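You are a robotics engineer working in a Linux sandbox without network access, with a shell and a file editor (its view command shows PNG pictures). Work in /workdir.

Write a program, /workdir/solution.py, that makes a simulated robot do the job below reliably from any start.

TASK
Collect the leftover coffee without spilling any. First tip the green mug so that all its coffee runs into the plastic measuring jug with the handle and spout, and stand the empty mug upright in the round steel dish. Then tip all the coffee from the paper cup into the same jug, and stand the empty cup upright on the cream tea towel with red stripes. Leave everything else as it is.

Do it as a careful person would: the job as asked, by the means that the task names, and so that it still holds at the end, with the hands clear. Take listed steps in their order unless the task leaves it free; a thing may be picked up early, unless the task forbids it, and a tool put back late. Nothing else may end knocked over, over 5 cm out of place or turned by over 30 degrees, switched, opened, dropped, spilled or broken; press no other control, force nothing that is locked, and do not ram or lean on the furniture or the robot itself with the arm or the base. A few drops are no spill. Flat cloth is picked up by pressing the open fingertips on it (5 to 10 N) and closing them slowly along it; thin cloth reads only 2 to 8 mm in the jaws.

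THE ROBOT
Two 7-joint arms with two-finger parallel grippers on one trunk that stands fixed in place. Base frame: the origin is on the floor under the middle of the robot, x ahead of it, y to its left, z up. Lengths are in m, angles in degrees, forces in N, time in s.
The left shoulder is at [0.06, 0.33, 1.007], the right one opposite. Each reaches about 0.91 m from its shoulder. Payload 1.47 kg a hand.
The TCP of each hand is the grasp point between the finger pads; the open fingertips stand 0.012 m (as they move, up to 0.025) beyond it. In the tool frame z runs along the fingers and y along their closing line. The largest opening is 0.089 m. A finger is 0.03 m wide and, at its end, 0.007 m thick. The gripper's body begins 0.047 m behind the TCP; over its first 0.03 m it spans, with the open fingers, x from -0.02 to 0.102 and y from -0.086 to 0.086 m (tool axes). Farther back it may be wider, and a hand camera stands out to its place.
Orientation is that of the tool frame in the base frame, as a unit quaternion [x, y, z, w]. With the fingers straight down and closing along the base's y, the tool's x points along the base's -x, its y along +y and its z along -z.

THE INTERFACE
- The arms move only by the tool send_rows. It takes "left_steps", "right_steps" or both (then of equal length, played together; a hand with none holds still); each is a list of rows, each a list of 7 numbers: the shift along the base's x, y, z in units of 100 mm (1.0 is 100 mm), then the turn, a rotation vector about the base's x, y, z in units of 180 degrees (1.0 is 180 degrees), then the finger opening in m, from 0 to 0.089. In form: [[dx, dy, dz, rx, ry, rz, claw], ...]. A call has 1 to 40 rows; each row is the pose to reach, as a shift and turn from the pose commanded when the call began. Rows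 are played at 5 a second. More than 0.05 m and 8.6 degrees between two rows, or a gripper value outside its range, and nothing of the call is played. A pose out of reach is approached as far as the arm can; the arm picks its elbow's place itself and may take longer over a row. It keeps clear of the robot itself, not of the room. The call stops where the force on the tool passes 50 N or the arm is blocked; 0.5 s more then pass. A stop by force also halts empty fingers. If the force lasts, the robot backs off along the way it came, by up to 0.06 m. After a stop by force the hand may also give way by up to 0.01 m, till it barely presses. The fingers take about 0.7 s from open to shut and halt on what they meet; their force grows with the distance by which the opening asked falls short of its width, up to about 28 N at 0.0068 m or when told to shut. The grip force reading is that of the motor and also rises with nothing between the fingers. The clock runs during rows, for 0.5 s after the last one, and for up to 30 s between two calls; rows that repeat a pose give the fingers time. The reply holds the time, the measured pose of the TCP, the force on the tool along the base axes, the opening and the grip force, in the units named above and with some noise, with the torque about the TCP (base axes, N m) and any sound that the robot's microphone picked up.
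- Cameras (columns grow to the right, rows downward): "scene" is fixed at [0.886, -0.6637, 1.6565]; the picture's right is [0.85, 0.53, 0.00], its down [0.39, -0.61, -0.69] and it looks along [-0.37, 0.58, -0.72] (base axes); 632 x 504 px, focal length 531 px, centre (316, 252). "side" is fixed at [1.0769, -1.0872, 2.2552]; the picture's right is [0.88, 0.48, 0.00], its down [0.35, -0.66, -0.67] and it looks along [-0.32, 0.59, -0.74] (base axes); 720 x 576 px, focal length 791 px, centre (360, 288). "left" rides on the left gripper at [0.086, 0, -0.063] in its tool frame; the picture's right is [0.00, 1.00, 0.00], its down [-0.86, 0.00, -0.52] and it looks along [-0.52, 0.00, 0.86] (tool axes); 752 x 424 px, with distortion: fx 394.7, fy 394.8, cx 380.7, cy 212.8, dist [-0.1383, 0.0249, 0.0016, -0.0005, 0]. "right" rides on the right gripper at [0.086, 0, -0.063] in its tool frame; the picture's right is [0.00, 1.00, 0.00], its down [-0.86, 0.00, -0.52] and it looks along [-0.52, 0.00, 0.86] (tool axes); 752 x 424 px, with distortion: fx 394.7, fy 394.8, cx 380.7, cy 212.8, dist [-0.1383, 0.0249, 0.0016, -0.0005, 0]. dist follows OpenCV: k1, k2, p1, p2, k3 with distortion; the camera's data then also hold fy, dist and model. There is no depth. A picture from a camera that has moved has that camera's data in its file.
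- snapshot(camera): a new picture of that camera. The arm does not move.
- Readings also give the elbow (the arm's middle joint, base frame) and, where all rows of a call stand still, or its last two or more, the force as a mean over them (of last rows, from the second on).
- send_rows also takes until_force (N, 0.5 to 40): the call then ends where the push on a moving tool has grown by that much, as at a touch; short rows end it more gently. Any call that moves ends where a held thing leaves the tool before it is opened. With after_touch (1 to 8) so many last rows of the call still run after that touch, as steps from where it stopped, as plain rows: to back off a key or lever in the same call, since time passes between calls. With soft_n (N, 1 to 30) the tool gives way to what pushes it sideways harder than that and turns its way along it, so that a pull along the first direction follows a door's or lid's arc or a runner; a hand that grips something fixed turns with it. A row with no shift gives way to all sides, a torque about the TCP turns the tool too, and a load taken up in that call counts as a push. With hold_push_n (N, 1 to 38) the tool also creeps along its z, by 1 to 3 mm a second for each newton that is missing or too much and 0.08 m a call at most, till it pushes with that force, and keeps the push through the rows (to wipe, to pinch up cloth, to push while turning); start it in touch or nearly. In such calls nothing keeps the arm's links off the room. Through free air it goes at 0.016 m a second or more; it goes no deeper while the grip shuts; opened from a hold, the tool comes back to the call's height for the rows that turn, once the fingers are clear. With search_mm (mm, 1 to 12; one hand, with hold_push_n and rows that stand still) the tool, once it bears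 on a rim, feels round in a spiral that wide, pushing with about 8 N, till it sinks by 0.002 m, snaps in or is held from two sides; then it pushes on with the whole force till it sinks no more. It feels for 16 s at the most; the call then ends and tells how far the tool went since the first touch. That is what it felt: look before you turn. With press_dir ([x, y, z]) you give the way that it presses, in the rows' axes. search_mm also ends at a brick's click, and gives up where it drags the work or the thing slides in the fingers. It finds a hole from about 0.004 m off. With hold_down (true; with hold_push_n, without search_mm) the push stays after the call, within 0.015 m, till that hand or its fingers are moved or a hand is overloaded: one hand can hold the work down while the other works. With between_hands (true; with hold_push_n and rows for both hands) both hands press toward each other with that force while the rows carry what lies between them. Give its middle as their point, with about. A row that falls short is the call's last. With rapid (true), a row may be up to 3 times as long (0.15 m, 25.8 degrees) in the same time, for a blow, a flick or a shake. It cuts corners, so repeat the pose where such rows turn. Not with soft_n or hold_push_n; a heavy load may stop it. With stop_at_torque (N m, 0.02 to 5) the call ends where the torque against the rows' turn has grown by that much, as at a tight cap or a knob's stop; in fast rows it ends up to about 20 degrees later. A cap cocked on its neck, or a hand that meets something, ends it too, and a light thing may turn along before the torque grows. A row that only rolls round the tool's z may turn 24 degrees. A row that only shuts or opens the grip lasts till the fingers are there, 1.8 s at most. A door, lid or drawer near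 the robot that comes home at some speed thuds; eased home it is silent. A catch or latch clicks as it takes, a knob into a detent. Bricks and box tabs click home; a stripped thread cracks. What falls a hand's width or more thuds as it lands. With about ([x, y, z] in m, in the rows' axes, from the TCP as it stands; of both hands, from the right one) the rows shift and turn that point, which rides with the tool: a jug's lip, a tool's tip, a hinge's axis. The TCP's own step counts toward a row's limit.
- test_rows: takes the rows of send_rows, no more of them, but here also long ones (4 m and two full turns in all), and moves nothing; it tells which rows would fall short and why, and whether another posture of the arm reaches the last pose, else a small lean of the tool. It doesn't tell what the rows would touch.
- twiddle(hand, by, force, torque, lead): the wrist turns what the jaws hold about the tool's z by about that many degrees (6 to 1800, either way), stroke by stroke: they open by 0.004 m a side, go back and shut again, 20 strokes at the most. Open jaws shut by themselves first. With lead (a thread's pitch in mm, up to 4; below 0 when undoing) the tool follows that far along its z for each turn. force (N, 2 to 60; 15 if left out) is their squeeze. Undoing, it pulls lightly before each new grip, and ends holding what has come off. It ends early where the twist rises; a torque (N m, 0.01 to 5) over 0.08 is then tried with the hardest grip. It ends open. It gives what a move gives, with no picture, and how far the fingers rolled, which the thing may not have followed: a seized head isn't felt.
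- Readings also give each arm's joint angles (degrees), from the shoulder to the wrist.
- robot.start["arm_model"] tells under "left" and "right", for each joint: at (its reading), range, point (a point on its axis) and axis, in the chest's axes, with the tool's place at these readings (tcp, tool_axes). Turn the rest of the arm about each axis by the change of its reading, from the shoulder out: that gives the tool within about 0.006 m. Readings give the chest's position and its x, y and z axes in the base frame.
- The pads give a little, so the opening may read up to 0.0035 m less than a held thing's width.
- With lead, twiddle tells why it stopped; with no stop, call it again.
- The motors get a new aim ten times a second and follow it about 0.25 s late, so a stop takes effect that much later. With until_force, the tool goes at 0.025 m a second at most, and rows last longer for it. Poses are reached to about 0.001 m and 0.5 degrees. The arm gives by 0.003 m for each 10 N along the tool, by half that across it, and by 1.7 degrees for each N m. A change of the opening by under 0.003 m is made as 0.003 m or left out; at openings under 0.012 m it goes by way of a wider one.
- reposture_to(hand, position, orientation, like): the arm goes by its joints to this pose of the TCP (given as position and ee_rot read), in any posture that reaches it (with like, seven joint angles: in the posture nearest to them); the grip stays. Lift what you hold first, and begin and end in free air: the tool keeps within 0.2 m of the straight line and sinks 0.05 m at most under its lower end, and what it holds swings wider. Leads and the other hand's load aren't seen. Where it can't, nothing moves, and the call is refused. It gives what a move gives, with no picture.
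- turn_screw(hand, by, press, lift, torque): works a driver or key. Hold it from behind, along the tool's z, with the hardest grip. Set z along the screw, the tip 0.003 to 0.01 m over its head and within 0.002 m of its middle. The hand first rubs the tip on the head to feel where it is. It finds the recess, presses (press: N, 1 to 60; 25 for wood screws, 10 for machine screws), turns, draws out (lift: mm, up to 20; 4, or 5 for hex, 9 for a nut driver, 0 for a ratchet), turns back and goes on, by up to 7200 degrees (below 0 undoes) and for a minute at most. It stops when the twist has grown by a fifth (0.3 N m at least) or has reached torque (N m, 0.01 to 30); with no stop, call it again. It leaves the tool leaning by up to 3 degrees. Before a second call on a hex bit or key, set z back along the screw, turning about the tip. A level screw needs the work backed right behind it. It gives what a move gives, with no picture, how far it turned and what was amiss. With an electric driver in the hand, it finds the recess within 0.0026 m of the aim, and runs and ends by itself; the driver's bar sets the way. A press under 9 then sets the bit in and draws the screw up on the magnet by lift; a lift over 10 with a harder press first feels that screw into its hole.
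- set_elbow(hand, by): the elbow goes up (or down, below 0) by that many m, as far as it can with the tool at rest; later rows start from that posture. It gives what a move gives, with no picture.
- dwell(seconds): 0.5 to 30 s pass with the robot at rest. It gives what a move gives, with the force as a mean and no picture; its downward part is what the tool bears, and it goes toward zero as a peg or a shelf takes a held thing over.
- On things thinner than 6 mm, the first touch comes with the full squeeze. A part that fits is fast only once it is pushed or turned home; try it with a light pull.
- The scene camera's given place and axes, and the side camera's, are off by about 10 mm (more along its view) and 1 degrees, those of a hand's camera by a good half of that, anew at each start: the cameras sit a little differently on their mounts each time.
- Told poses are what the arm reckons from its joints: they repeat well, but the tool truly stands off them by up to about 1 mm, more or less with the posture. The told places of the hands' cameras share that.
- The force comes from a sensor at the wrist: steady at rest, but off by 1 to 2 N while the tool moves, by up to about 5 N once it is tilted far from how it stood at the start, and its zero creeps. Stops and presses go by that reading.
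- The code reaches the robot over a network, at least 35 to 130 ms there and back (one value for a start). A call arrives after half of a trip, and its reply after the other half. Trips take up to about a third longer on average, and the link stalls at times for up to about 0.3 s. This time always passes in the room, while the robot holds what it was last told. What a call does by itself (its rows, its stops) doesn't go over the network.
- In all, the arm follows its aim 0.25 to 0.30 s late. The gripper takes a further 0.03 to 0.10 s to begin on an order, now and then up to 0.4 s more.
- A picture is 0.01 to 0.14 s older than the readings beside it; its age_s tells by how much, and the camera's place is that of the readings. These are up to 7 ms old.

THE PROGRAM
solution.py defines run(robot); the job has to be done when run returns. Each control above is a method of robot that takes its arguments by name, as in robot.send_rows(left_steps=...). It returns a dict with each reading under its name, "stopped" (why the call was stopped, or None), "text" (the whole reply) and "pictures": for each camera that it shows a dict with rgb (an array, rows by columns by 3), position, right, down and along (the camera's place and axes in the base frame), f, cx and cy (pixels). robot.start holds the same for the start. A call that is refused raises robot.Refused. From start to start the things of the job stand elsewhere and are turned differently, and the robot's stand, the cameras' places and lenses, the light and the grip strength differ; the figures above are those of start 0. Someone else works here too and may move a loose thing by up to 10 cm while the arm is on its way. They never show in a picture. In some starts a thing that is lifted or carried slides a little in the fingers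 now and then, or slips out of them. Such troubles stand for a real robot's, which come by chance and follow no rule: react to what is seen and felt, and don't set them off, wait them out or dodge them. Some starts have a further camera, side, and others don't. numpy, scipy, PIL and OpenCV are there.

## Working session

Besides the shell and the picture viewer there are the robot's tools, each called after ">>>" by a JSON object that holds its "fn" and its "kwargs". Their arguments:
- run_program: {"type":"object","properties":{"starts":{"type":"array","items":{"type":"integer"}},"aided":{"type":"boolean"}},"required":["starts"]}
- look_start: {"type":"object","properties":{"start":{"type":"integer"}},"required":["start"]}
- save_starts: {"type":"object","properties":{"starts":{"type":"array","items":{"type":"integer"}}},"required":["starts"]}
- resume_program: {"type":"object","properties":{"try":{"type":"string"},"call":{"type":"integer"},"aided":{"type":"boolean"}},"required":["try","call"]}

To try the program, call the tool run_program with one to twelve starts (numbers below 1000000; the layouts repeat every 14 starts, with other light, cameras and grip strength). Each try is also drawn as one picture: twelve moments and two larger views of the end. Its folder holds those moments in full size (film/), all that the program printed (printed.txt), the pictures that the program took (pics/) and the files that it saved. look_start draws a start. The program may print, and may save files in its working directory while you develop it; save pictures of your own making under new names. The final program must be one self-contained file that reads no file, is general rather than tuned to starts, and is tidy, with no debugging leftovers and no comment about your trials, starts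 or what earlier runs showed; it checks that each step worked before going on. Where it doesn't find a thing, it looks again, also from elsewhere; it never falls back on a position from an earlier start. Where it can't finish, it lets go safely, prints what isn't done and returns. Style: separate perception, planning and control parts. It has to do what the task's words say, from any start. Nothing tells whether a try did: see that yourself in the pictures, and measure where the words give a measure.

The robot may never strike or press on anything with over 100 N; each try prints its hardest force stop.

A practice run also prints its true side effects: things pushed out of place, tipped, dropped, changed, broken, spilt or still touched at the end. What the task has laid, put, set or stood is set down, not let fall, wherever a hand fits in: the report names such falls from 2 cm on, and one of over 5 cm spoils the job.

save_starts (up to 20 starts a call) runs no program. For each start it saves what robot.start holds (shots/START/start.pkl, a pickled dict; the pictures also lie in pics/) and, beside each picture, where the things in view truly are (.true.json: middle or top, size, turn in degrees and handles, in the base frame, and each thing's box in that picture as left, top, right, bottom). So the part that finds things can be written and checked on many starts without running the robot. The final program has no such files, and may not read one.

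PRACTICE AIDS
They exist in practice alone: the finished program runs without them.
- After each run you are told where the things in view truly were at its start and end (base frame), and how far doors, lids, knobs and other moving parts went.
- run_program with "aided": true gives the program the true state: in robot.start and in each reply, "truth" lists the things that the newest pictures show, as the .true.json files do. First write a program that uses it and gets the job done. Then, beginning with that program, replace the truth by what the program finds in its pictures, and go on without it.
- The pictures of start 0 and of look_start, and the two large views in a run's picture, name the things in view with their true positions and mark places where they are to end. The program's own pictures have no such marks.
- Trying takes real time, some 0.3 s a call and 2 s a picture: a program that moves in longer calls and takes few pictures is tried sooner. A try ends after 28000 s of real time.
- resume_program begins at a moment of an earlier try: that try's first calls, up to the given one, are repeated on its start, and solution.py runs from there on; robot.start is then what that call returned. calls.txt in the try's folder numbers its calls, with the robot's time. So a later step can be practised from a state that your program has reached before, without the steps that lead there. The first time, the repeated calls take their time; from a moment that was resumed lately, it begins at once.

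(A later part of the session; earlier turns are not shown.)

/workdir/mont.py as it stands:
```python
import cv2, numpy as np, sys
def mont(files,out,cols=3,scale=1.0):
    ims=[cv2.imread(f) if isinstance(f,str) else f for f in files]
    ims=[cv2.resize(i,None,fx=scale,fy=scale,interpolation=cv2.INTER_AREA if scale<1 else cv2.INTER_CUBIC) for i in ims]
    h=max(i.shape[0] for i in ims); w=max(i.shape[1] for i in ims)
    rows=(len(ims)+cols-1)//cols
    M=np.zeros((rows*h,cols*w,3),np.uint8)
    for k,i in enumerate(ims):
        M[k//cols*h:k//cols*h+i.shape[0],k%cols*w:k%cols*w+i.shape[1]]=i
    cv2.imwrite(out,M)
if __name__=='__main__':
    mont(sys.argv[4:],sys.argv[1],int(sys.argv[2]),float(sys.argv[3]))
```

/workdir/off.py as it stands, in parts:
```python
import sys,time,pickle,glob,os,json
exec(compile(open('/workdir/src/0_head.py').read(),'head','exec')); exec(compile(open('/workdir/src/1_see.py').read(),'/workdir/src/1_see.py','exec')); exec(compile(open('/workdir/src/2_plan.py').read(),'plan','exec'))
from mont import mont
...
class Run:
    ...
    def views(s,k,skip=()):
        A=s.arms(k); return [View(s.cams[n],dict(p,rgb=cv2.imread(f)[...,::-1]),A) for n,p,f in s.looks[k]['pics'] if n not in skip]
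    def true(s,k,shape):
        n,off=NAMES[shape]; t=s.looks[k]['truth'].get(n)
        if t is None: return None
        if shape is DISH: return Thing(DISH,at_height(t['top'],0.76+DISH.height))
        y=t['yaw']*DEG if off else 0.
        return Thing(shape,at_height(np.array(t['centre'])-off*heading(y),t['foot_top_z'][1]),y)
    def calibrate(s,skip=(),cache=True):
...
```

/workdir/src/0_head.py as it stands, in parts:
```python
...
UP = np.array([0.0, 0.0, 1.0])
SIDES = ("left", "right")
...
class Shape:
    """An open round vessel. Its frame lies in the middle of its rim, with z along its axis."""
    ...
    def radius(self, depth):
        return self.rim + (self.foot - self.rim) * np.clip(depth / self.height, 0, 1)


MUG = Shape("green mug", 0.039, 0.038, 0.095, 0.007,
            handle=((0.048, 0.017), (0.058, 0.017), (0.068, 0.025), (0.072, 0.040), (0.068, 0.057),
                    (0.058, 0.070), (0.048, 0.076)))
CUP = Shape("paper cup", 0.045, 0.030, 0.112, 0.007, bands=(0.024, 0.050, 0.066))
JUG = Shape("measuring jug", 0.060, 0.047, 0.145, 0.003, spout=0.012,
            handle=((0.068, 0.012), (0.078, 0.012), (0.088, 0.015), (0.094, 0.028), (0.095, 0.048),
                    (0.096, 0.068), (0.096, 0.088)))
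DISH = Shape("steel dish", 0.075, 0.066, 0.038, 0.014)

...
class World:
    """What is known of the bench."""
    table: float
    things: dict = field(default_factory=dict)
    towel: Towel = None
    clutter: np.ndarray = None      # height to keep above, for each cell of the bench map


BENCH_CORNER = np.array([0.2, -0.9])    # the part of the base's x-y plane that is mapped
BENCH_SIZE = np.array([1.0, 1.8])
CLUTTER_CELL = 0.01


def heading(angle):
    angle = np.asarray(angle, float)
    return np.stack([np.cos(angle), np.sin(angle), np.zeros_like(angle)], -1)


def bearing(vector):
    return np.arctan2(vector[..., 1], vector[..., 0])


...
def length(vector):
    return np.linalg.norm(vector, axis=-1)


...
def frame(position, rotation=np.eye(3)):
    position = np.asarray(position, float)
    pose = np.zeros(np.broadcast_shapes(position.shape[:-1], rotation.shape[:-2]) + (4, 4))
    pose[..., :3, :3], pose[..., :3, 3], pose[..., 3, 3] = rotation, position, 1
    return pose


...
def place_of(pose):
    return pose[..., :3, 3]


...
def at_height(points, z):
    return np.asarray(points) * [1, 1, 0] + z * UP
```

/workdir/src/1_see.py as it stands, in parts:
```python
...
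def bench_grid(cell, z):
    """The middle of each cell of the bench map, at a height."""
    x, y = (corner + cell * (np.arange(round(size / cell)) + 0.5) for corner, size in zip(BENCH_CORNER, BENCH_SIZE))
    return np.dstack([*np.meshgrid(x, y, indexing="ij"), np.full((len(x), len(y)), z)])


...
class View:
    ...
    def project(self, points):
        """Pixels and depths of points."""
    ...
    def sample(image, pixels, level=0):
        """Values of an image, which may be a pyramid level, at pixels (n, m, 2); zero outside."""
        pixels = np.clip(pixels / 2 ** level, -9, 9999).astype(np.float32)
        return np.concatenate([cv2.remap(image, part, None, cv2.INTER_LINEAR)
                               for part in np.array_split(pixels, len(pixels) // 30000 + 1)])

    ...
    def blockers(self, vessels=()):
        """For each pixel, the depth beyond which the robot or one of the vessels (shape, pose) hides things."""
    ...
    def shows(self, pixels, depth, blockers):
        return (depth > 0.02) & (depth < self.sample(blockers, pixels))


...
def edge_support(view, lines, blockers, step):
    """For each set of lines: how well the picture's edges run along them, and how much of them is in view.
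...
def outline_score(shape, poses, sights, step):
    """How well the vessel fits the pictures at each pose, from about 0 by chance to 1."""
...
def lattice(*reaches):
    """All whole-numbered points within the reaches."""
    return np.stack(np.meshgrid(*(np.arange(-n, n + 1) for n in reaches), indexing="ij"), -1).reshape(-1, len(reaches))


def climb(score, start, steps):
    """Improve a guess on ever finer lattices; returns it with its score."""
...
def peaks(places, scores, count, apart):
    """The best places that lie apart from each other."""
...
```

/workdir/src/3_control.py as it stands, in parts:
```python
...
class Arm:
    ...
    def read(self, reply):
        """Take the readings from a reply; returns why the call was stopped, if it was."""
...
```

View /workdir/v/a.png

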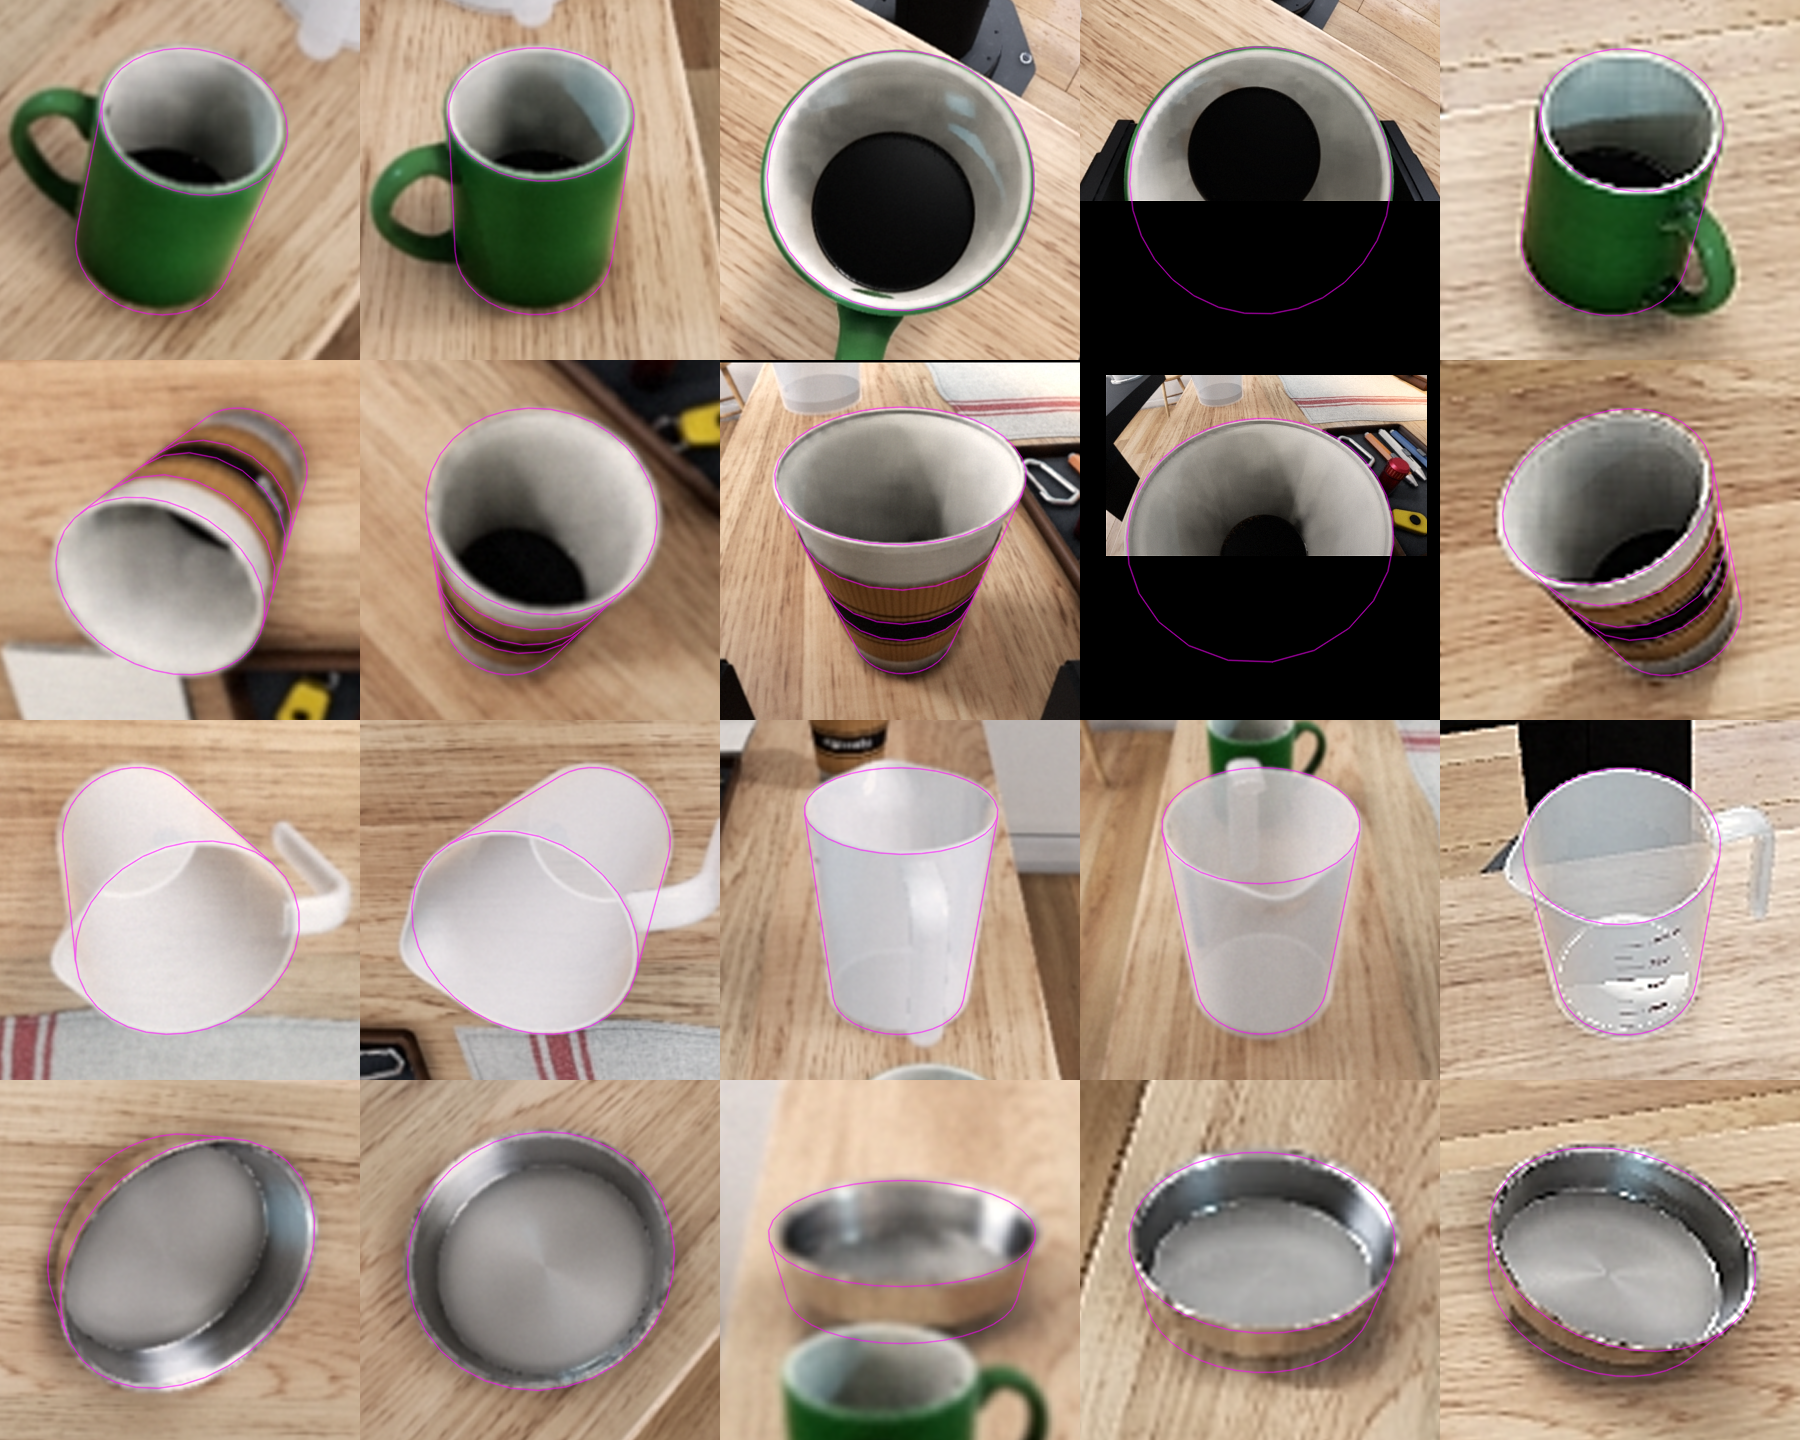

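```bash
cd /workdir; cat > t_fit.py <<'E'
from off import *
runs=[Run(d) for d in ['runs/005_start0']+sorted(glob.glob('runs/006_*'))]
D=[]
for r in runs:
    r.calibrate()
    for k in (0,1,2):
        for v in r.views(k):
            if v.camera.name in SIDES: D.append((r,k,v,v.blockers()))
def circle(sh,rs,zs,far=False):
    S=np.zeros((len(rs),len(zs)))
    for r,k,v,b in D:
        t=r.true(k,sh)
        a=bearing(place_of(v.pose)-t.rim)+(np.linspace(-1.2,1.2,17)+np.pi*far if far is not None else np.linspace(0,2*np.pi,33))
        L=np.array([[at_height(t.rim,0.76+z)+R*heading(a)] for R in rs for z in zs])
        S+=edge_support(v,L,b,0.0005)[0].reshape(S.shape)
    i,j=np.unravel_index(S.argmax(),S.shape); return round(rs[i],4),round(zs[j],4),round(S.max()/len(D),2)
ar=np.arange
print('dish rim',circle(DISH,ar(.068,.08,.0005),ar(.032,.048,.001),None))
print('dish floor',circle(DISH,ar(.05,.068,.0005),ar(.008,.02,.001),True))
print('dish foot',circle(DISH,ar(.05,.07,.001),np.array([0.]),False))
print('jug rim',circle(JUG,ar(.055,.065,.0005),ar(.138,.15,.001),None))
print('jug foot',circle(JUG,ar(.044,.056,.0005),np.array([0.001]),False))
print('mug rim',circle(MUG,ar(.034,.043,.0005),ar(.09,.1,.001),None), circle(MUG,ar(.034,.043,.0005),np.array([.095]),True),circle(MUG,ar(.034,.043,.0005),np.array([.095]),False))
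print('mug foot',circle(MUG,ar(.032,.042,.0005),np.array([0.001]),False))
print('cup rim',circle(CUP,ar(.04,.048,.0005),ar(.106,.116,.001),None))
print('cup foot',circle(CUP,ar(.026,.034,.0005),np.array([0.001]),False))
for z in ((.08,.095),(.057,.07),(.038,.052),(.012,.03)): print('cup band',circle(CUP,np.array([CUP.radius(.112-np.mean(z))+.001]),ar(*z,.001),False))
E
python3 t_fit.py
```

```text
dish rim (np.float64(0.0755), np.float64(0.042), np.float64(0.44))
dish floor (np.float64(0.057), np.float64(0.012), np.float64(0.33))
dish foot (np.float64(0.058), np.float64(0.0), np.float64(0.25))
jug rim (np.float64(0.059), np.float64(0.146), np.float64(0.48))
jug foot (np.float64(0.0495), np.float64(0.001), np.float64(0.77))
mug rim (np.float64(0.039), np.float64(0.095), np.float64(0.7)) (np.float64(0.039), np.float64(0.095), np.float64(0.65)) (np.float64(0.037), np.float64(0.095), np.float64(0.78))
mug foot (np.float64(0.036), np.float64(0.001), np.float64(0.7))
cup rim (np.float64(0.044), np.float64(0.112), np.float64(0.39))
cup foot (np.float64(0.0305), np.float64(0.001), np.float64(0.48))
cup band (np.float64(0.0427), np.float64(0.091), np.float64(0.53))
cup band (np.float64(0.0395), np.float64(0.066), np.float64(0.5))
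cup band (np.float64(0.037), np.float64(0.047), np.float64(0.53))
cup band (np.float64(0.0338), np.float64(0.024), np.float64(0.53))
```

```bash
cd /workdir; python3 - <<'E'
s=open('/workdir/src/0_head.py').read()
s=s.replace('Shape("green mug", 0.039, 0.038,','Shape("green mug", 0.039, 0.037,')
s=s.replace('CUP = Shape("paper cup", 0.045, 0.030, 0.112, 0.007, bands=(0.024, 0.050, 0.066))','CUP = Shape("paper cup", 0.045, 0.0305, 0.112, 0.007, bands=(0.021, 0.046, 0.065, 0.088))')
s=s.replace('0.060, 0.047, 0.145','0.060, 0.0495, 0.145')
s=s.replace('0.075, 0.066, 0.038, 0.014','0.075, 0.058, 0.042, 0.014')
s=s.replace('''    clutter: np.ndarray = None      # height to keep above, for each cell of the bench map
''','''    clutter: np.ndarray = None      # height to keep above, for each cell of the bench map

    def stand(self, shape, places):
        """Where the rim of a vessel is that stands at these places (x, y): on the bench, or in the dish."""
        rims = np.c_[places, np.full(len(places), self.table + shape.height)]
        if shape is not DISH and DISH in self.things:
            rims[:, 2] += DISH.floor * (length(places - self.things[DISH].rim[:2]) < DISH.rim - shape.foot)
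        return rims
''')
open('/workdir/src/0_head.py','w').write(s)
E
cat > t_sc.py <<'E'
from off import *
def world_at(r,k):
    w=World(r.table); held=[a['load'][0] for a in r.looks[k]['arms'] if a['load']]
    for sh in (MUG,CUP,JUG,DISH):
        t=r.true(k,sh)
        if t and sh.name not in held: w.things[sh]=t
    return w
if __name__=='__main__':
  for d in sys.argv[1:]:
    r=Run(d); r.calibrate(); print(d)
    for k in range(1,len(r.looks)):
        V=r.views(k,('side',)); w=world_at(r,k); out=[]; t0=time.time()
        for sh,t in w.things.items():
            sights=[(v,v.blockers(v.loads+[(s,frame(o.rim)) for s,o in w.things.items() if s is not sh])) for v in V]
            score=lambda xy,step: outline_score(sh,frame(w.stand(sh,xy)),sights,step)
            P=t.rim[:2]+0.0023+0.005*lattice(26,26); S=score(P,0.005)
            C=[climb(score,p,(0.002,0.0007)) for p in peaks(P,S,4,0.02)]
            good=[c for c in C if length(c[0]-t.rim[:2])<0.012]; bad=[c[1] for c in C if length(c[0]-t.rim[:2])>=0.012]
            out.append('%s %.2f/%.2f e%4.1f'%(sh.name[-3:],good[0][1] if good else 0,max(bad),length(good[0][0]-t.rim[:2])*1000 if good else 99))
        print('  %2d %-10s'%(k,r.looks[k]['stack'][1] if len(r.looks[k]['stack'])>1 else ''),' | '.join(out),'%.1fs'%(time.time()-t0))
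E
python3 t_sc.py runs/006_start4 > /tmp/a.txt & python3 t_sc.py runs/006_start1 > /tmp/b.txt; wait; cat /tmp/a.txt /tmp/b.txt
```

```text
runs/006_start4
   1 look       mug 0.74/0.28 e 1.6 | cup 0.75/0.43 e 2.6 | jug 0.58/0.21 e 2.1 | ish 0.65/0.35 e 1.1 0.7s
   2 look       mug 0.72/0.25 e 2.2 | cup 0.66/0.35 e 4.0 | jug 0.59/0.21 e 3.4 | ish 0.56/0.42 e 1.6 0.7s
   3 pick_up    mug 0.77/0.30 e 1.2 | cup 0.67/0.45 e 2.9 | jug 0.57/0.17 e 2.0 | ish 0.49/0.32 e 4.7 0.7s
   4 pick_up    mug 0.76/0.22 e 1.2 | cup 0.67/0.45 e 3.1 | jug 0.54/0.15 e 2.7 | ish 0.46/0.32 e 5.4 0.7s
   5 pick_up    mug 0.65/0.30 e 0.9 | cup 0.67/0.45 e 3.1 | jug 0.53/0.15 e 2.7 | ish 0.47/0.34 e 5.9 0.6s
   6 pour       cup 0.67/0.45 e 3.1 | jug 0.55/0.16 e 2.0 | ish 0.56/0.37 e 2.2 0.5s
   7 pour       cup 0.67/0.45 e 3.1 | jug 0.53/0.20 e 1.3 | ish 0.53/0.39 e 2.0 0.5s
   8 pour       cup 0.67/0.45 e 3.1 | jug 0.57/0.16 e 1.2 | ish 0.54/0.37 e 1.6 0.5s
   9 pour       cup 0.67/0.44 e 3.1 | jug 0.58/0.18 e 1.7 | ish 0.54/0.36 e 2.5 0.5s
  10 pour       cup 0.67/0.45 e 3.1 | jug 0.54/0.20 e 1.6 | ish 0.58/0.37 e 2.3 0.6s
  11 pour       cup 0.67/0.45 e 3.1 | jug 0.53/0.25 e 1.3 | ish 0.53/0.39 e 1.6 0.5s
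  12 put_down   cup 0.67/0.45 e 3.1 | jug 0.53/0.25 e 1.3 | ish 0.53/0.39 e 1.6 0.5s
  13 put_down   cup 0.67/0.45 e 3.1 | jug 0.53/0.20 e 3.4 | ish 0.56/0.44 e 1.9 0.5s
  14 put_down   cup 0.67/0.45 e 3.1 | jug 0.53/0.20 e 3.4 | ish 0.54/0.31 e 1.8 0.5s
  15 find       mug 0.70/0.29 e 1.7 | cup 0.67/0.44 e 3.1 | jug 0.53/0.14 e 3.4 | ish 0.66/0.38 e 0.4 0.7s
  16 pick_up    mug 0.56/0.28 e 3.1 | cup 0.76/0.37 e 2.0 | jug 0.57/0.16 e 3.4 | ish 0.55/0.44 e 1.0 0.7s
  17 pick_up    mug 0.61/0.36 e 0.9 | cup 0.74/0.33 e 0.8 | jug 0.54/0.20 e 3.4 | ish 0.55/0.34 e 1.4 0.7s
  18 pick_up    mug 0.61/0.36 e 0.7 | cup 0.72/0.34 e 2.0 | jug 0.54/0.17 e 2.0 | ish 0.55/0.33 e 1.4 0.7s
  19 pour       mug 0.57/0.28 e 3.1 | jug 0.55/0.16 e 2.7 | ish 0.54/0.42 e 1.0 0.5s
  20 pour       mug 0.66/0.37 e 1.6 | jug 0.54/0.19 e 3.4 | ish 0.56/0.35 e 2.5 0.5s
  21 pour       mug 0.61/0.38 e 0.7 | jug 0.54/0.18 e 3.4 | ish 0.55/0.34 e 1.4 0.5s
  22 pour       mug 0.60/0.37 e 0.7 | jug 0.53/0.20 e 2.0 | ish 0.56/0.35 e 1.4 0.5s
  23 pour       mug 0.60/0.36 e 0.9 | jug 0.52/0.20 e 3.4 | ish 0.55/0.38 e 1.4 0.5s
  24 pour       mug 0.66/0.38 e 1.6 | jug 0.55/0.19 e 3.4 | ish 0.57/0.34 e 0.4 0.5s
  25 put_down   mug 0.66/0.38 e 1.6 | jug 0.55/0.18 e 3.4 | ish 0.56/0.33 e 0.4 0.5s
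  26 put_down   mug 0.62/0.36 e 2.7 | jug 0.56/0.20 e 4.1 | ish 0.45/0.29 e 0.8 0.5s
  27 put_down   mug 0.59/0.34 e 1.0 | jug 0.55/0.20 e 3.4 | ish 0.58/0.36 e 1.0 0.5s
  28 find       mug 0.63/0.38 e 1.6 | cup 0.63/0.29 e 2.2 | jug 0.53/0.20 e 3.4 | ish 0.55/0.32 e 1.1 0.7s
runs/006_start1
   1 look       mug 0.77/0.33 e 1.7 | cup 0.72/0.38 e 0.7 | jug 0.62/0.23 e 1.1 | ish 0.63/0.32 e 2.3 0.7s
   2 look       mug 0.78/0.37 e 2.1 | cup 0.71/0.32 e 1.4 | jug 0.64/0.27 e 1.4 | ish 0.59/0.44 e 5.1 0.7s
   3 pick_up    mug 0.79/0.26 e 2.2 | cup 0.44/0.31 e 9.7 | jug 0.63/0.24 e 1.2 | ish 0.58/0.34 e 1.8 0.7s
   4 pick_up    mug 0.77/0.29 e 2.2 | cup 0.44/0.31 e 9.6 | jug 0.61/0.22 e 2.0 | ish 0.49/0.35 e 5.9 0.7s
   5 pick_up    mug 0.67/0.29 e 2.0 | cup 0.44/0.32 e 9.6 | jug 0.60/0.21 e 1.5 | ish 0.36/0.23 e 1.8 0.7s
   6 pour       cup 0.59/0.37 e 1.4 | jug 0.62/0.24 e 1.5 | ish 0.53/0.34 e 5.9 0.6s
   7 pour       cup 0.65/0.34 e 1.0 | jug 0.62/0.20 e 1.4 | ish 0.56/0.41 e 2.4 0.6s
   8 pour       cup 0.43/0.32 e 9.6 | jug 0.65/0.18 e 1.1 | ish 0.51/0.33 e 5.7 0.6s
   9 pour       cup 0.44/0.32 e 8.8 | jug 0.58/0.20 e 1.7 | ish 0.49/0.32 e 6.4 0.6s
  10 pour       cup 0.44/0.31 e 9.7 | jug 0.59/0.28 e 1.7 | ish 0.52/0.34 e 6.7 0.6s
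  11 pour       cup 0.64/0.33 e 1.4 | jug 0.62/0.20 e 1.0 | ish 0.56/0.41 e 0.8 0.6s
  12 put_down   cup 0.64/0.33 e 1.4 | jug 0.62/0.20 e 1.0 | ish 0.56/0.41 e 0.8 0.5s
  13 put_down   cup 0.44/0.32 e 9.7 | jug 0.58/0.22 e 1.0 | ish 0.59/0.37 e 2.4 0.6s
  14 put_down   cup 0.44/0.31 e 9.7 | jug 0.58/0.22 e 1.0 | ish 0.61/0.29 e 1.6 0.6s
  15 find       mug 0.73/0.42 e 1.7 | cup 0.44/0.31 e 8.8 | jug 0.58/0.22 e 1.0 | ish 0.64/0.32 e 1.7 0.7s
  16 pick_up    mug 0.48/0.38 e 6.7 | cup 0.75/0.20 e 1.5 | jug 0.62/0.23 e 1.7 | ish 0.58/0.38 e 5.6 0.7s
  17 pick_up    mug 0.56/0.38 e 2.3 | cup 0.70/0.25 e 1.5 | jug 0.63/0.19 e 0.9 | ish 0.46/0.31 e 5.6 0.7s
  18 pick_up    mug 0.55/0.33 e 2.3 | cup 0.66/0.32 e 0.9 | jug 0.63/0.19 e 2.1 | ish 0.46/0.30 e 5.6 0.7s
  19 pour       mug 0.47/0.41 e 4.0 | jug 0.62/0.26 e 1.7 | ish 0.58/0.33 e 3.9 0.5s
  20 pour       mug 0.60/0.49 e 4.0 | jug 0.62/0.21 e 1.7 | ish 0.53/0.37 e 4.3 0.5s
  21 pour       mug 0.62/0.44 e 2.3 | jug 0.63/0.19 e 0.3 | ish 0.54/0.28 e 3.1 0.5s
  22 pour       mug 0.54/0.42 e 2.5 | jug 0.61/0.21 e 2.3 | ish 0.54/0.31 e 4.4 0.5s
  23 pour       mug 0.56/0.37 e 2.3 | jug 0.60/0.25 e 1.7 | ish 0.46/0.30 e 4.4 0.5s
  24 pour       mug 0.61/0.50 e 4.5 | jug 0.60/0.25 e 1.1 | ish 0.52/0.36 e 4.4 0.5s
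  25 put_down   mug 0.61/0.50 e 4.5 | jug 0.60/0.25 e 0.9 | ish 0.52/0.36 e 4.4 0.5s
  26 put_down   mug 0.68/0.49 e 2.5 | jug 0.56/0.18 e 1.7 | ish 0.53/0.38 e 2.5 0.5s
  27 put_down   mug 0.47/0.34 e 2.5 | jug 0.58/0.23 e 1.2 | ish 0.58/0.35 e 3.9 0.5s
  28 find       mug 0.66/0.47 e 4.0 | cup 0.60/0.33 e 1.7 | jug 0.56/0.23 e 1.7 | ish 0.52/0.29 e 4.4 0.6s
```

```bash
cd /workdir; cat > t_err.py <<'E'
from t_sc import *
for d in sys.argv[1:]:
    r=Run(d); r.calibrate(); out=[]
    for sh,side in((MUG,'left'),(CUP,'right')):
        ks=[k for k,l in enumerate(r.looks) if l['stack'][1:2]==['pick_up'] and (k<len(r.looks)/2)==(sh is MUG)][:3]
        for k in ks:
            v=[v for v in r.views(k) if v.camera.name==side][0]; w=world_at(r,k); t=w.things[sh]
            sights=[(v,v.blockers())]
            p,s=climb(lambda xy,step: outline_score(sh,frame(w.stand(sh,xy)),sights,step),t.rim[:2],(0.002,0.001,0.0004))
            T=[a['tool'] for a in r.looks[k]['arms'] if a['side']==side][0]; lat=T[:2,1]; fw=np.array([-lat[1],lat[0]])
            e=(p-t.rim[:2])*1000; out.append('(%4.1f,%4.1f)'%(e@fw,e@lat))
        out.append('|')
    v=[v for v in r.views(1) if v.camera.name=='scene'][0]; w=world_at(r,1)
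    for sh,t in w.things.items():
        p,s=climb(lambda xy,step: outline_score(sh,frame(w.stand(sh,xy)),[(v,v.blockers())],step),t.rim[:2],(0.002,0.001,0.0004)); out.append('(%4.1f,%4.1f)'%tuple((p-t.rim[:2])*1000))
    print(d[-7:],'%.4f'%r.table,' '.join(out))
E
python3 t_err.py runs/005_start0 runs/006_*
```

```text
_start0 0.7607 (-0.6, 0.0) ( 0.0, 1.4) ( 0.3, 1.4) | (-0.9,-0.7) (-0.8,-0.4) (-1.2,-0.4) | ( 0.0, 0.8) ( 0.4,-2.0) ( 0.6,-2.6) ( 1.6, 0.4)
_start1 0.7600 (-2.0,-1.6) (-1.2,-2.3) (-1.5,-2.0) | (-1.3,-0.6) (-2.8,-0.1) (-0.8, 0.7) | ( 1.2,-1.2) ( 0.0,-1.4) ( 1.6,-1.6) ( 5.4,-1.4)
_start2 0.7615 ( 1.3,-0.5) ( 1.3,-1.0) ( 1.5,-1.0) | ( 1.1,-0.4) (-0.1, 0.4) (-5.9,-0.2) | ( 0.6, 1.4) ( 0.0, 1.6) (-0.4,-0.6) ( 2.6,-6.4)
_start4 0.7596 (-0.5,-1.0) (-0.2,-0.8) (-0.5,-0.3) | ( 0.8, 0.9) (-0.7,-0.5) ( 0.0, 0.0) | ( 2.0,-0.2) ( 1.4,-3.0) (-0.6,-3.6) (-0.6, 2.0)
_start5 0.7619 (-0.8, 2.3) (-1.5, 1.5) ( 0.1, 1.9) | ( 0.3,-0.9) ( 0.0, 0.0) (-0.9, 0.6) | (-0.6, 2.4) ( 0.0, 0.0) ( 1.0,-0.6) ( 3.2,-0.4)
_start6 0.7603 (-1.4, 1.0) (-1.0, 0.9) (-1.2, 1.1) | (-1.0,-1.1) (-1.6,-0.9) (-2.1,-0.9) | (-2.0, 1.4) (-2.4,-1.0) (-0.8,-1.6) ( 1.6, 0.0)
_start7 0.7611 (-1.7, 1.5) (-1.2, 1.8) (-1.4, 2.5) | ( 2.0,-1.4) ( 1.0,-0.4) ( 0.4,-1.6) | (-0.6, 2.0) (-1.6, 1.6) (-2.4, 4.0) ( 2.4, 0.0)
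```

```bash
cd /workdir; cat > t_col.py <<'E'
from t_sc import *
def ab(rgb): l=np.log(rgb.astype(np.float32)+8); return np.stack([l[...,0]-l[...,1],l[...,1]-l[...,2],l[...,1]],-1)
for d in sys.argv[1:]:
    r=Run(d); r.calibrate(); w=world_at(r,0); m=np.array(r.looks[0]['truth']['striped linen tea towel']['centre'])
    for k in (0,1):
      for v in r.views(k):
        if k==1 and v.camera.name not in SIDES: continue
        b=v.blockers(); im=ab(cv2.GaussianBlur(v.rgb,(0,0),1))
        def med(P):
            px,z=v.project(P.reshape(1,-1,3)); ok=v.shows(px,z,b); return np.median(v.sample(im,px)[ok],0) if ok.sum()>2 else np.full(3,np.nan)
        G=bench_grid(.01,.76); allm=med(G)
        wood=med(G[(G[...,0]<m[0]-.23)&(G[...,0]>m[0]-.38)&(abs(G[...,1])<.6)])
        def wall(sh,dep):
            t=w.things[sh]; a=bearing(place_of(v.pose)-t.rim)+np.linspace(-.7,.7,9); return med(t.rim+sh.radius(dep)*heading(a)-dep*UP)-wood
        X=np.linspace(-.18,-.02,9)[:,None]*[1,0,0]
        print(d[-2:],'%-5s'%v.camera.name,'wood',wood,'all',(allm-wood)[:2],'mug',wall(MUG,.04),'jug',wall(JUG,.03),'dish',med(w.things[DISH].rim-.028*UP+.02*heading(np.arange(8.)))-wood,'tow',med(m+X)-wood,'far',med(m+X+[.2,-.1,0])-wood,'red',med(m+X+[0,-.22,0])-wood)
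E
python3 t_col.py runs/005_start0 runs/006_start{1,5,7}
```

```text
t0 scene wood [0.06 0.08 5.27] all [-0.01 -0.02] mug [-1.15  0.85 -0.97] jug [-0.11 -0.15  0.03] dish [-0.12 -0.15  0.04] tow [-0.12 -0.13  0.2 ] far [-0.06 -0.06  0.3 ] red [ 0.1  -0.15 -0.05]
t0 right wood [0.13 0.13 5.16] all [0.01 0.  ] mug [-1.12  0.8  -0.74] jug [-0.1  -0.15  0.28] dish [-0.11 -0.16 -0.06] tow [-0.1  -0.12  0.22] far [-0.05 -0.05  0.3 ] red [ 0.11 -0.15 -0.05]
t0 left  wood [0.11 0.12 5.05] all [ 0.01 -0.01] mug [-0.84  0.68 -0.67] jug [-0.1  -0.15  0.24] dish [-0.11 -0.15  0.07] tow [-0.11 -0.12  0.17] far [-0.05 -0.04  0.28] red [-0.02 -0.2  -0.93]
t0 side  wood [0.11 0.13 5.26] all [-0.01 -0.01] mug [-1.14  0.85 -0.99] jug [-0.11 -0.16  0.04] dish [-0.12 -0.15  0.05] tow [-0.12 -0.13  0.19] far [-0.08 -0.05  0.27] red [ 0.09 -0.15 -0.05]
t0 right wood [0.14 0.14 5.25] all [0.02 0.02] mug [nan nan nan] jug [-0.11 -0.16  0.1 ] dish [nan nan nan] tow [nan nan nan] far [nan nan nan] red [ 0.08 -0.14  0.02]
t0 left  wood [0.02 0.09 5.15] all [0.1  0.03] mug [-0.99  0.78 -0.7 ] jug [-0.02 -0.12  0.25] dish [-0.02 -0.11  0.01] tow [-0.01 -0.08  0.18] far [nan nan nan] red [nan nan nan]
t1 scene wood [0.13 0.15 5.14] all [-0.01 -0.02] mug [-1.26  0.9  -0.99] jug [-0.15 -0.19  0.05] dish [-0.13 -0.17  0.08] tow [-0.14 -0.15  0.24] far [-0.07 -0.08  0.29] red [ 0.16 -0.17 -0.24]
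t1 right wood [0.14 0.16 5.11] all [-0.01 -0.02] mug [-1.    0.79 -0.86] jug [-0.12 -0.19  0.31] dish [nan nan nan] tow [-0.15 -0.16  0.25] far [-0.08 -0.08  0.36] red [ 0.   -0.18  0.11]
t1 left  wood [0.13 0.15 5.12] all [-0.01 -0.02] mug [-0.61  0.58 -0.51] jug [-0.13 -0.18  0.35] dish [-0.11 -0.16 -0.04] tow [-0.14 -0.15  0.27] far [-0.08 -0.07  0.39] red [-0.07 -0.17  0.22]
t1 side  wood [0.16 0.18 5.06] all [-0.01 -0.02] mug [-1.23  0.93 -0.99] jug [-0.15 -0.2   0.08] dish [-0.14 -0.18  0.04] tow [-0.15 -0.17  0.3 ] far [-0.09 -0.08  0.4 ] red [ 0.12 -0.19 -0.11]
t1 left  wood [0.12 0.14 5.16] all [0.01 0.  ] mug [-0.99  0.75 -0.66] jug [nan nan nan] dish [-0.11 -0.16 -0.02] tow [-0.12 -0.15  0.25] far [nan nan nan] red [nan nan nan]
t1 right wood [0.15 0.17 5.07] all [0.02 0.01] mug [-1.21  0.92 -0.93] jug [-0.14 -0.2   0.26] dish [nan nan nan] tow [-0.15 -0.2   0.35] far [nan nan nan] red [ 0.09 -0.19 -0.01]
t5 scene wood [0.13 0.13 4.99] all [-0.01 -0.02] mug [-0.19 -0.14  0.03] jug [-0.18 -0.19  0.1 ] dish [-0.16 -0.19  0.01] tow [-0.15 -0.15  0.25] far [-0.07 -0.04  0.38] red [-0.02 -0.17  0.09]
t5 right wood [0.13 0.12 5.06] all [ 0.01 -0.01] mug [-1.03  0.75 -0.92] jug [-0.11 -0.17  0.27] dish [-0.12 -0.17 -0.11] tow [-0.12 -0.14  0.23] far [-0.05 -0.05  0.37] red [ 0.04 -0.16  0.05]
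t5 left  wood [0.12 0.12 5.2 ] all [ 0.   -0.01] mug [-0.64  0.46 -0.53] jug [-0.12 -0.14  0.34] dish [-0.14 -0.17 -0.01] tow [-0.13 -0.14  0.19] far [-0.06 -0.04  0.3 ] red [ 0.09 -0.19 -0.27]
t5 side  wood [0.11 0.11 4.91] all [-0.01 -0.02] mug [-0.21 -0.12  0.05] jug [-0.18 -0.19  0.1 ] dish [-0.16 -0.19  0.07] tow [-0.16 -0.15  0.28] far [-0.07 -0.05  0.42] red [ 0.02 -0.17  0.08]
t5 left  wood [0.07 0.09 5.15] all [0.05 0.02] mug [-0.99  0.76 -0.83] jug [-0.09 -0.15  0.29] dish [-0.08 -0.14 -0.06] tow [-0.08 -0.11  0.25] far [nan nan nan] red [nan nan nan]
t5 right wood [0.15 0.13 5.09] all [0.01 0.  ] mug [-0.19 -0.18  0.05] jug [-0.16 -0.19  0.31] dish [nan nan nan] tow [-0.16 -0.16  0.24] far [nan nan nan] red [ 0.   -0.16  0.13]
t7 scene wood [0.17 0.14 5.11] all [-0.03 -0.03] mug [-1.2   0.97 -1.1 ] jug [-0.13 -0.18  0.05] dish [-0.13 -0.17 -0.1 ] tow [-0.15 -0.14  0.25] far [-0.1  -0.05  0.38] red [ 0.01 -0.17  0.02]
t7 right wood [0.15 0.19 5.13] all [-0.01 -0.02] mug [-0.76  0.64 -0.87] jug [-0.11 -0.15  0.23] dish [nan nan nan] tow [-0.13 -0.13  0.22] far [-0.07 -0.06  0.34] red [-0.03 -0.16  0.05]
t7 left  wood [0.14 0.12 5.2 ] all [-0.01 -0.02] mug [-0.46  0.41 -0.11] jug [-0.12 -0.15  0.29] dish [-0.1  -0.15 -0.06] tow [-0.12 -0.13  0.21] far [-0.13 -0.04  0.35] red [ 0.01 -0.15  0.04]
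t7 side  wood [0.17 0.14 5.05] all [-0.02 -0.02] mug [-1.22  0.94 -1.12] jug [-0.13 -0.19  0.02] dish [-0.14 -0.18 -0.06] tow [-0.15 -0.15  0.25] far [-0.08 -0.06  0.38] red [-0.   -0.17  0.  ]
t7 left  wood [0.14 0.13 5.29] all [-0.01 -0.02] mug [-0.97  0.71 -0.6 ] jug [-0.14 -0.15  0.25] dish [-0.11 -0.15 -0.  ] tow [-0.12 -0.13  0.17] far [nan nan nan] red [nan nan nan]
t7 right wood [0.14 0.19 5.16] all [-0.   -0.01] mug [-1.2   0.92 -1.06] jug [-0.12 -0.17  0.09] dish [nan nan nan] tow [-0.13 -0.14  0.22] far [-0.08 -0.07  0.35] red [-0.01 -0.16  0.03]
```

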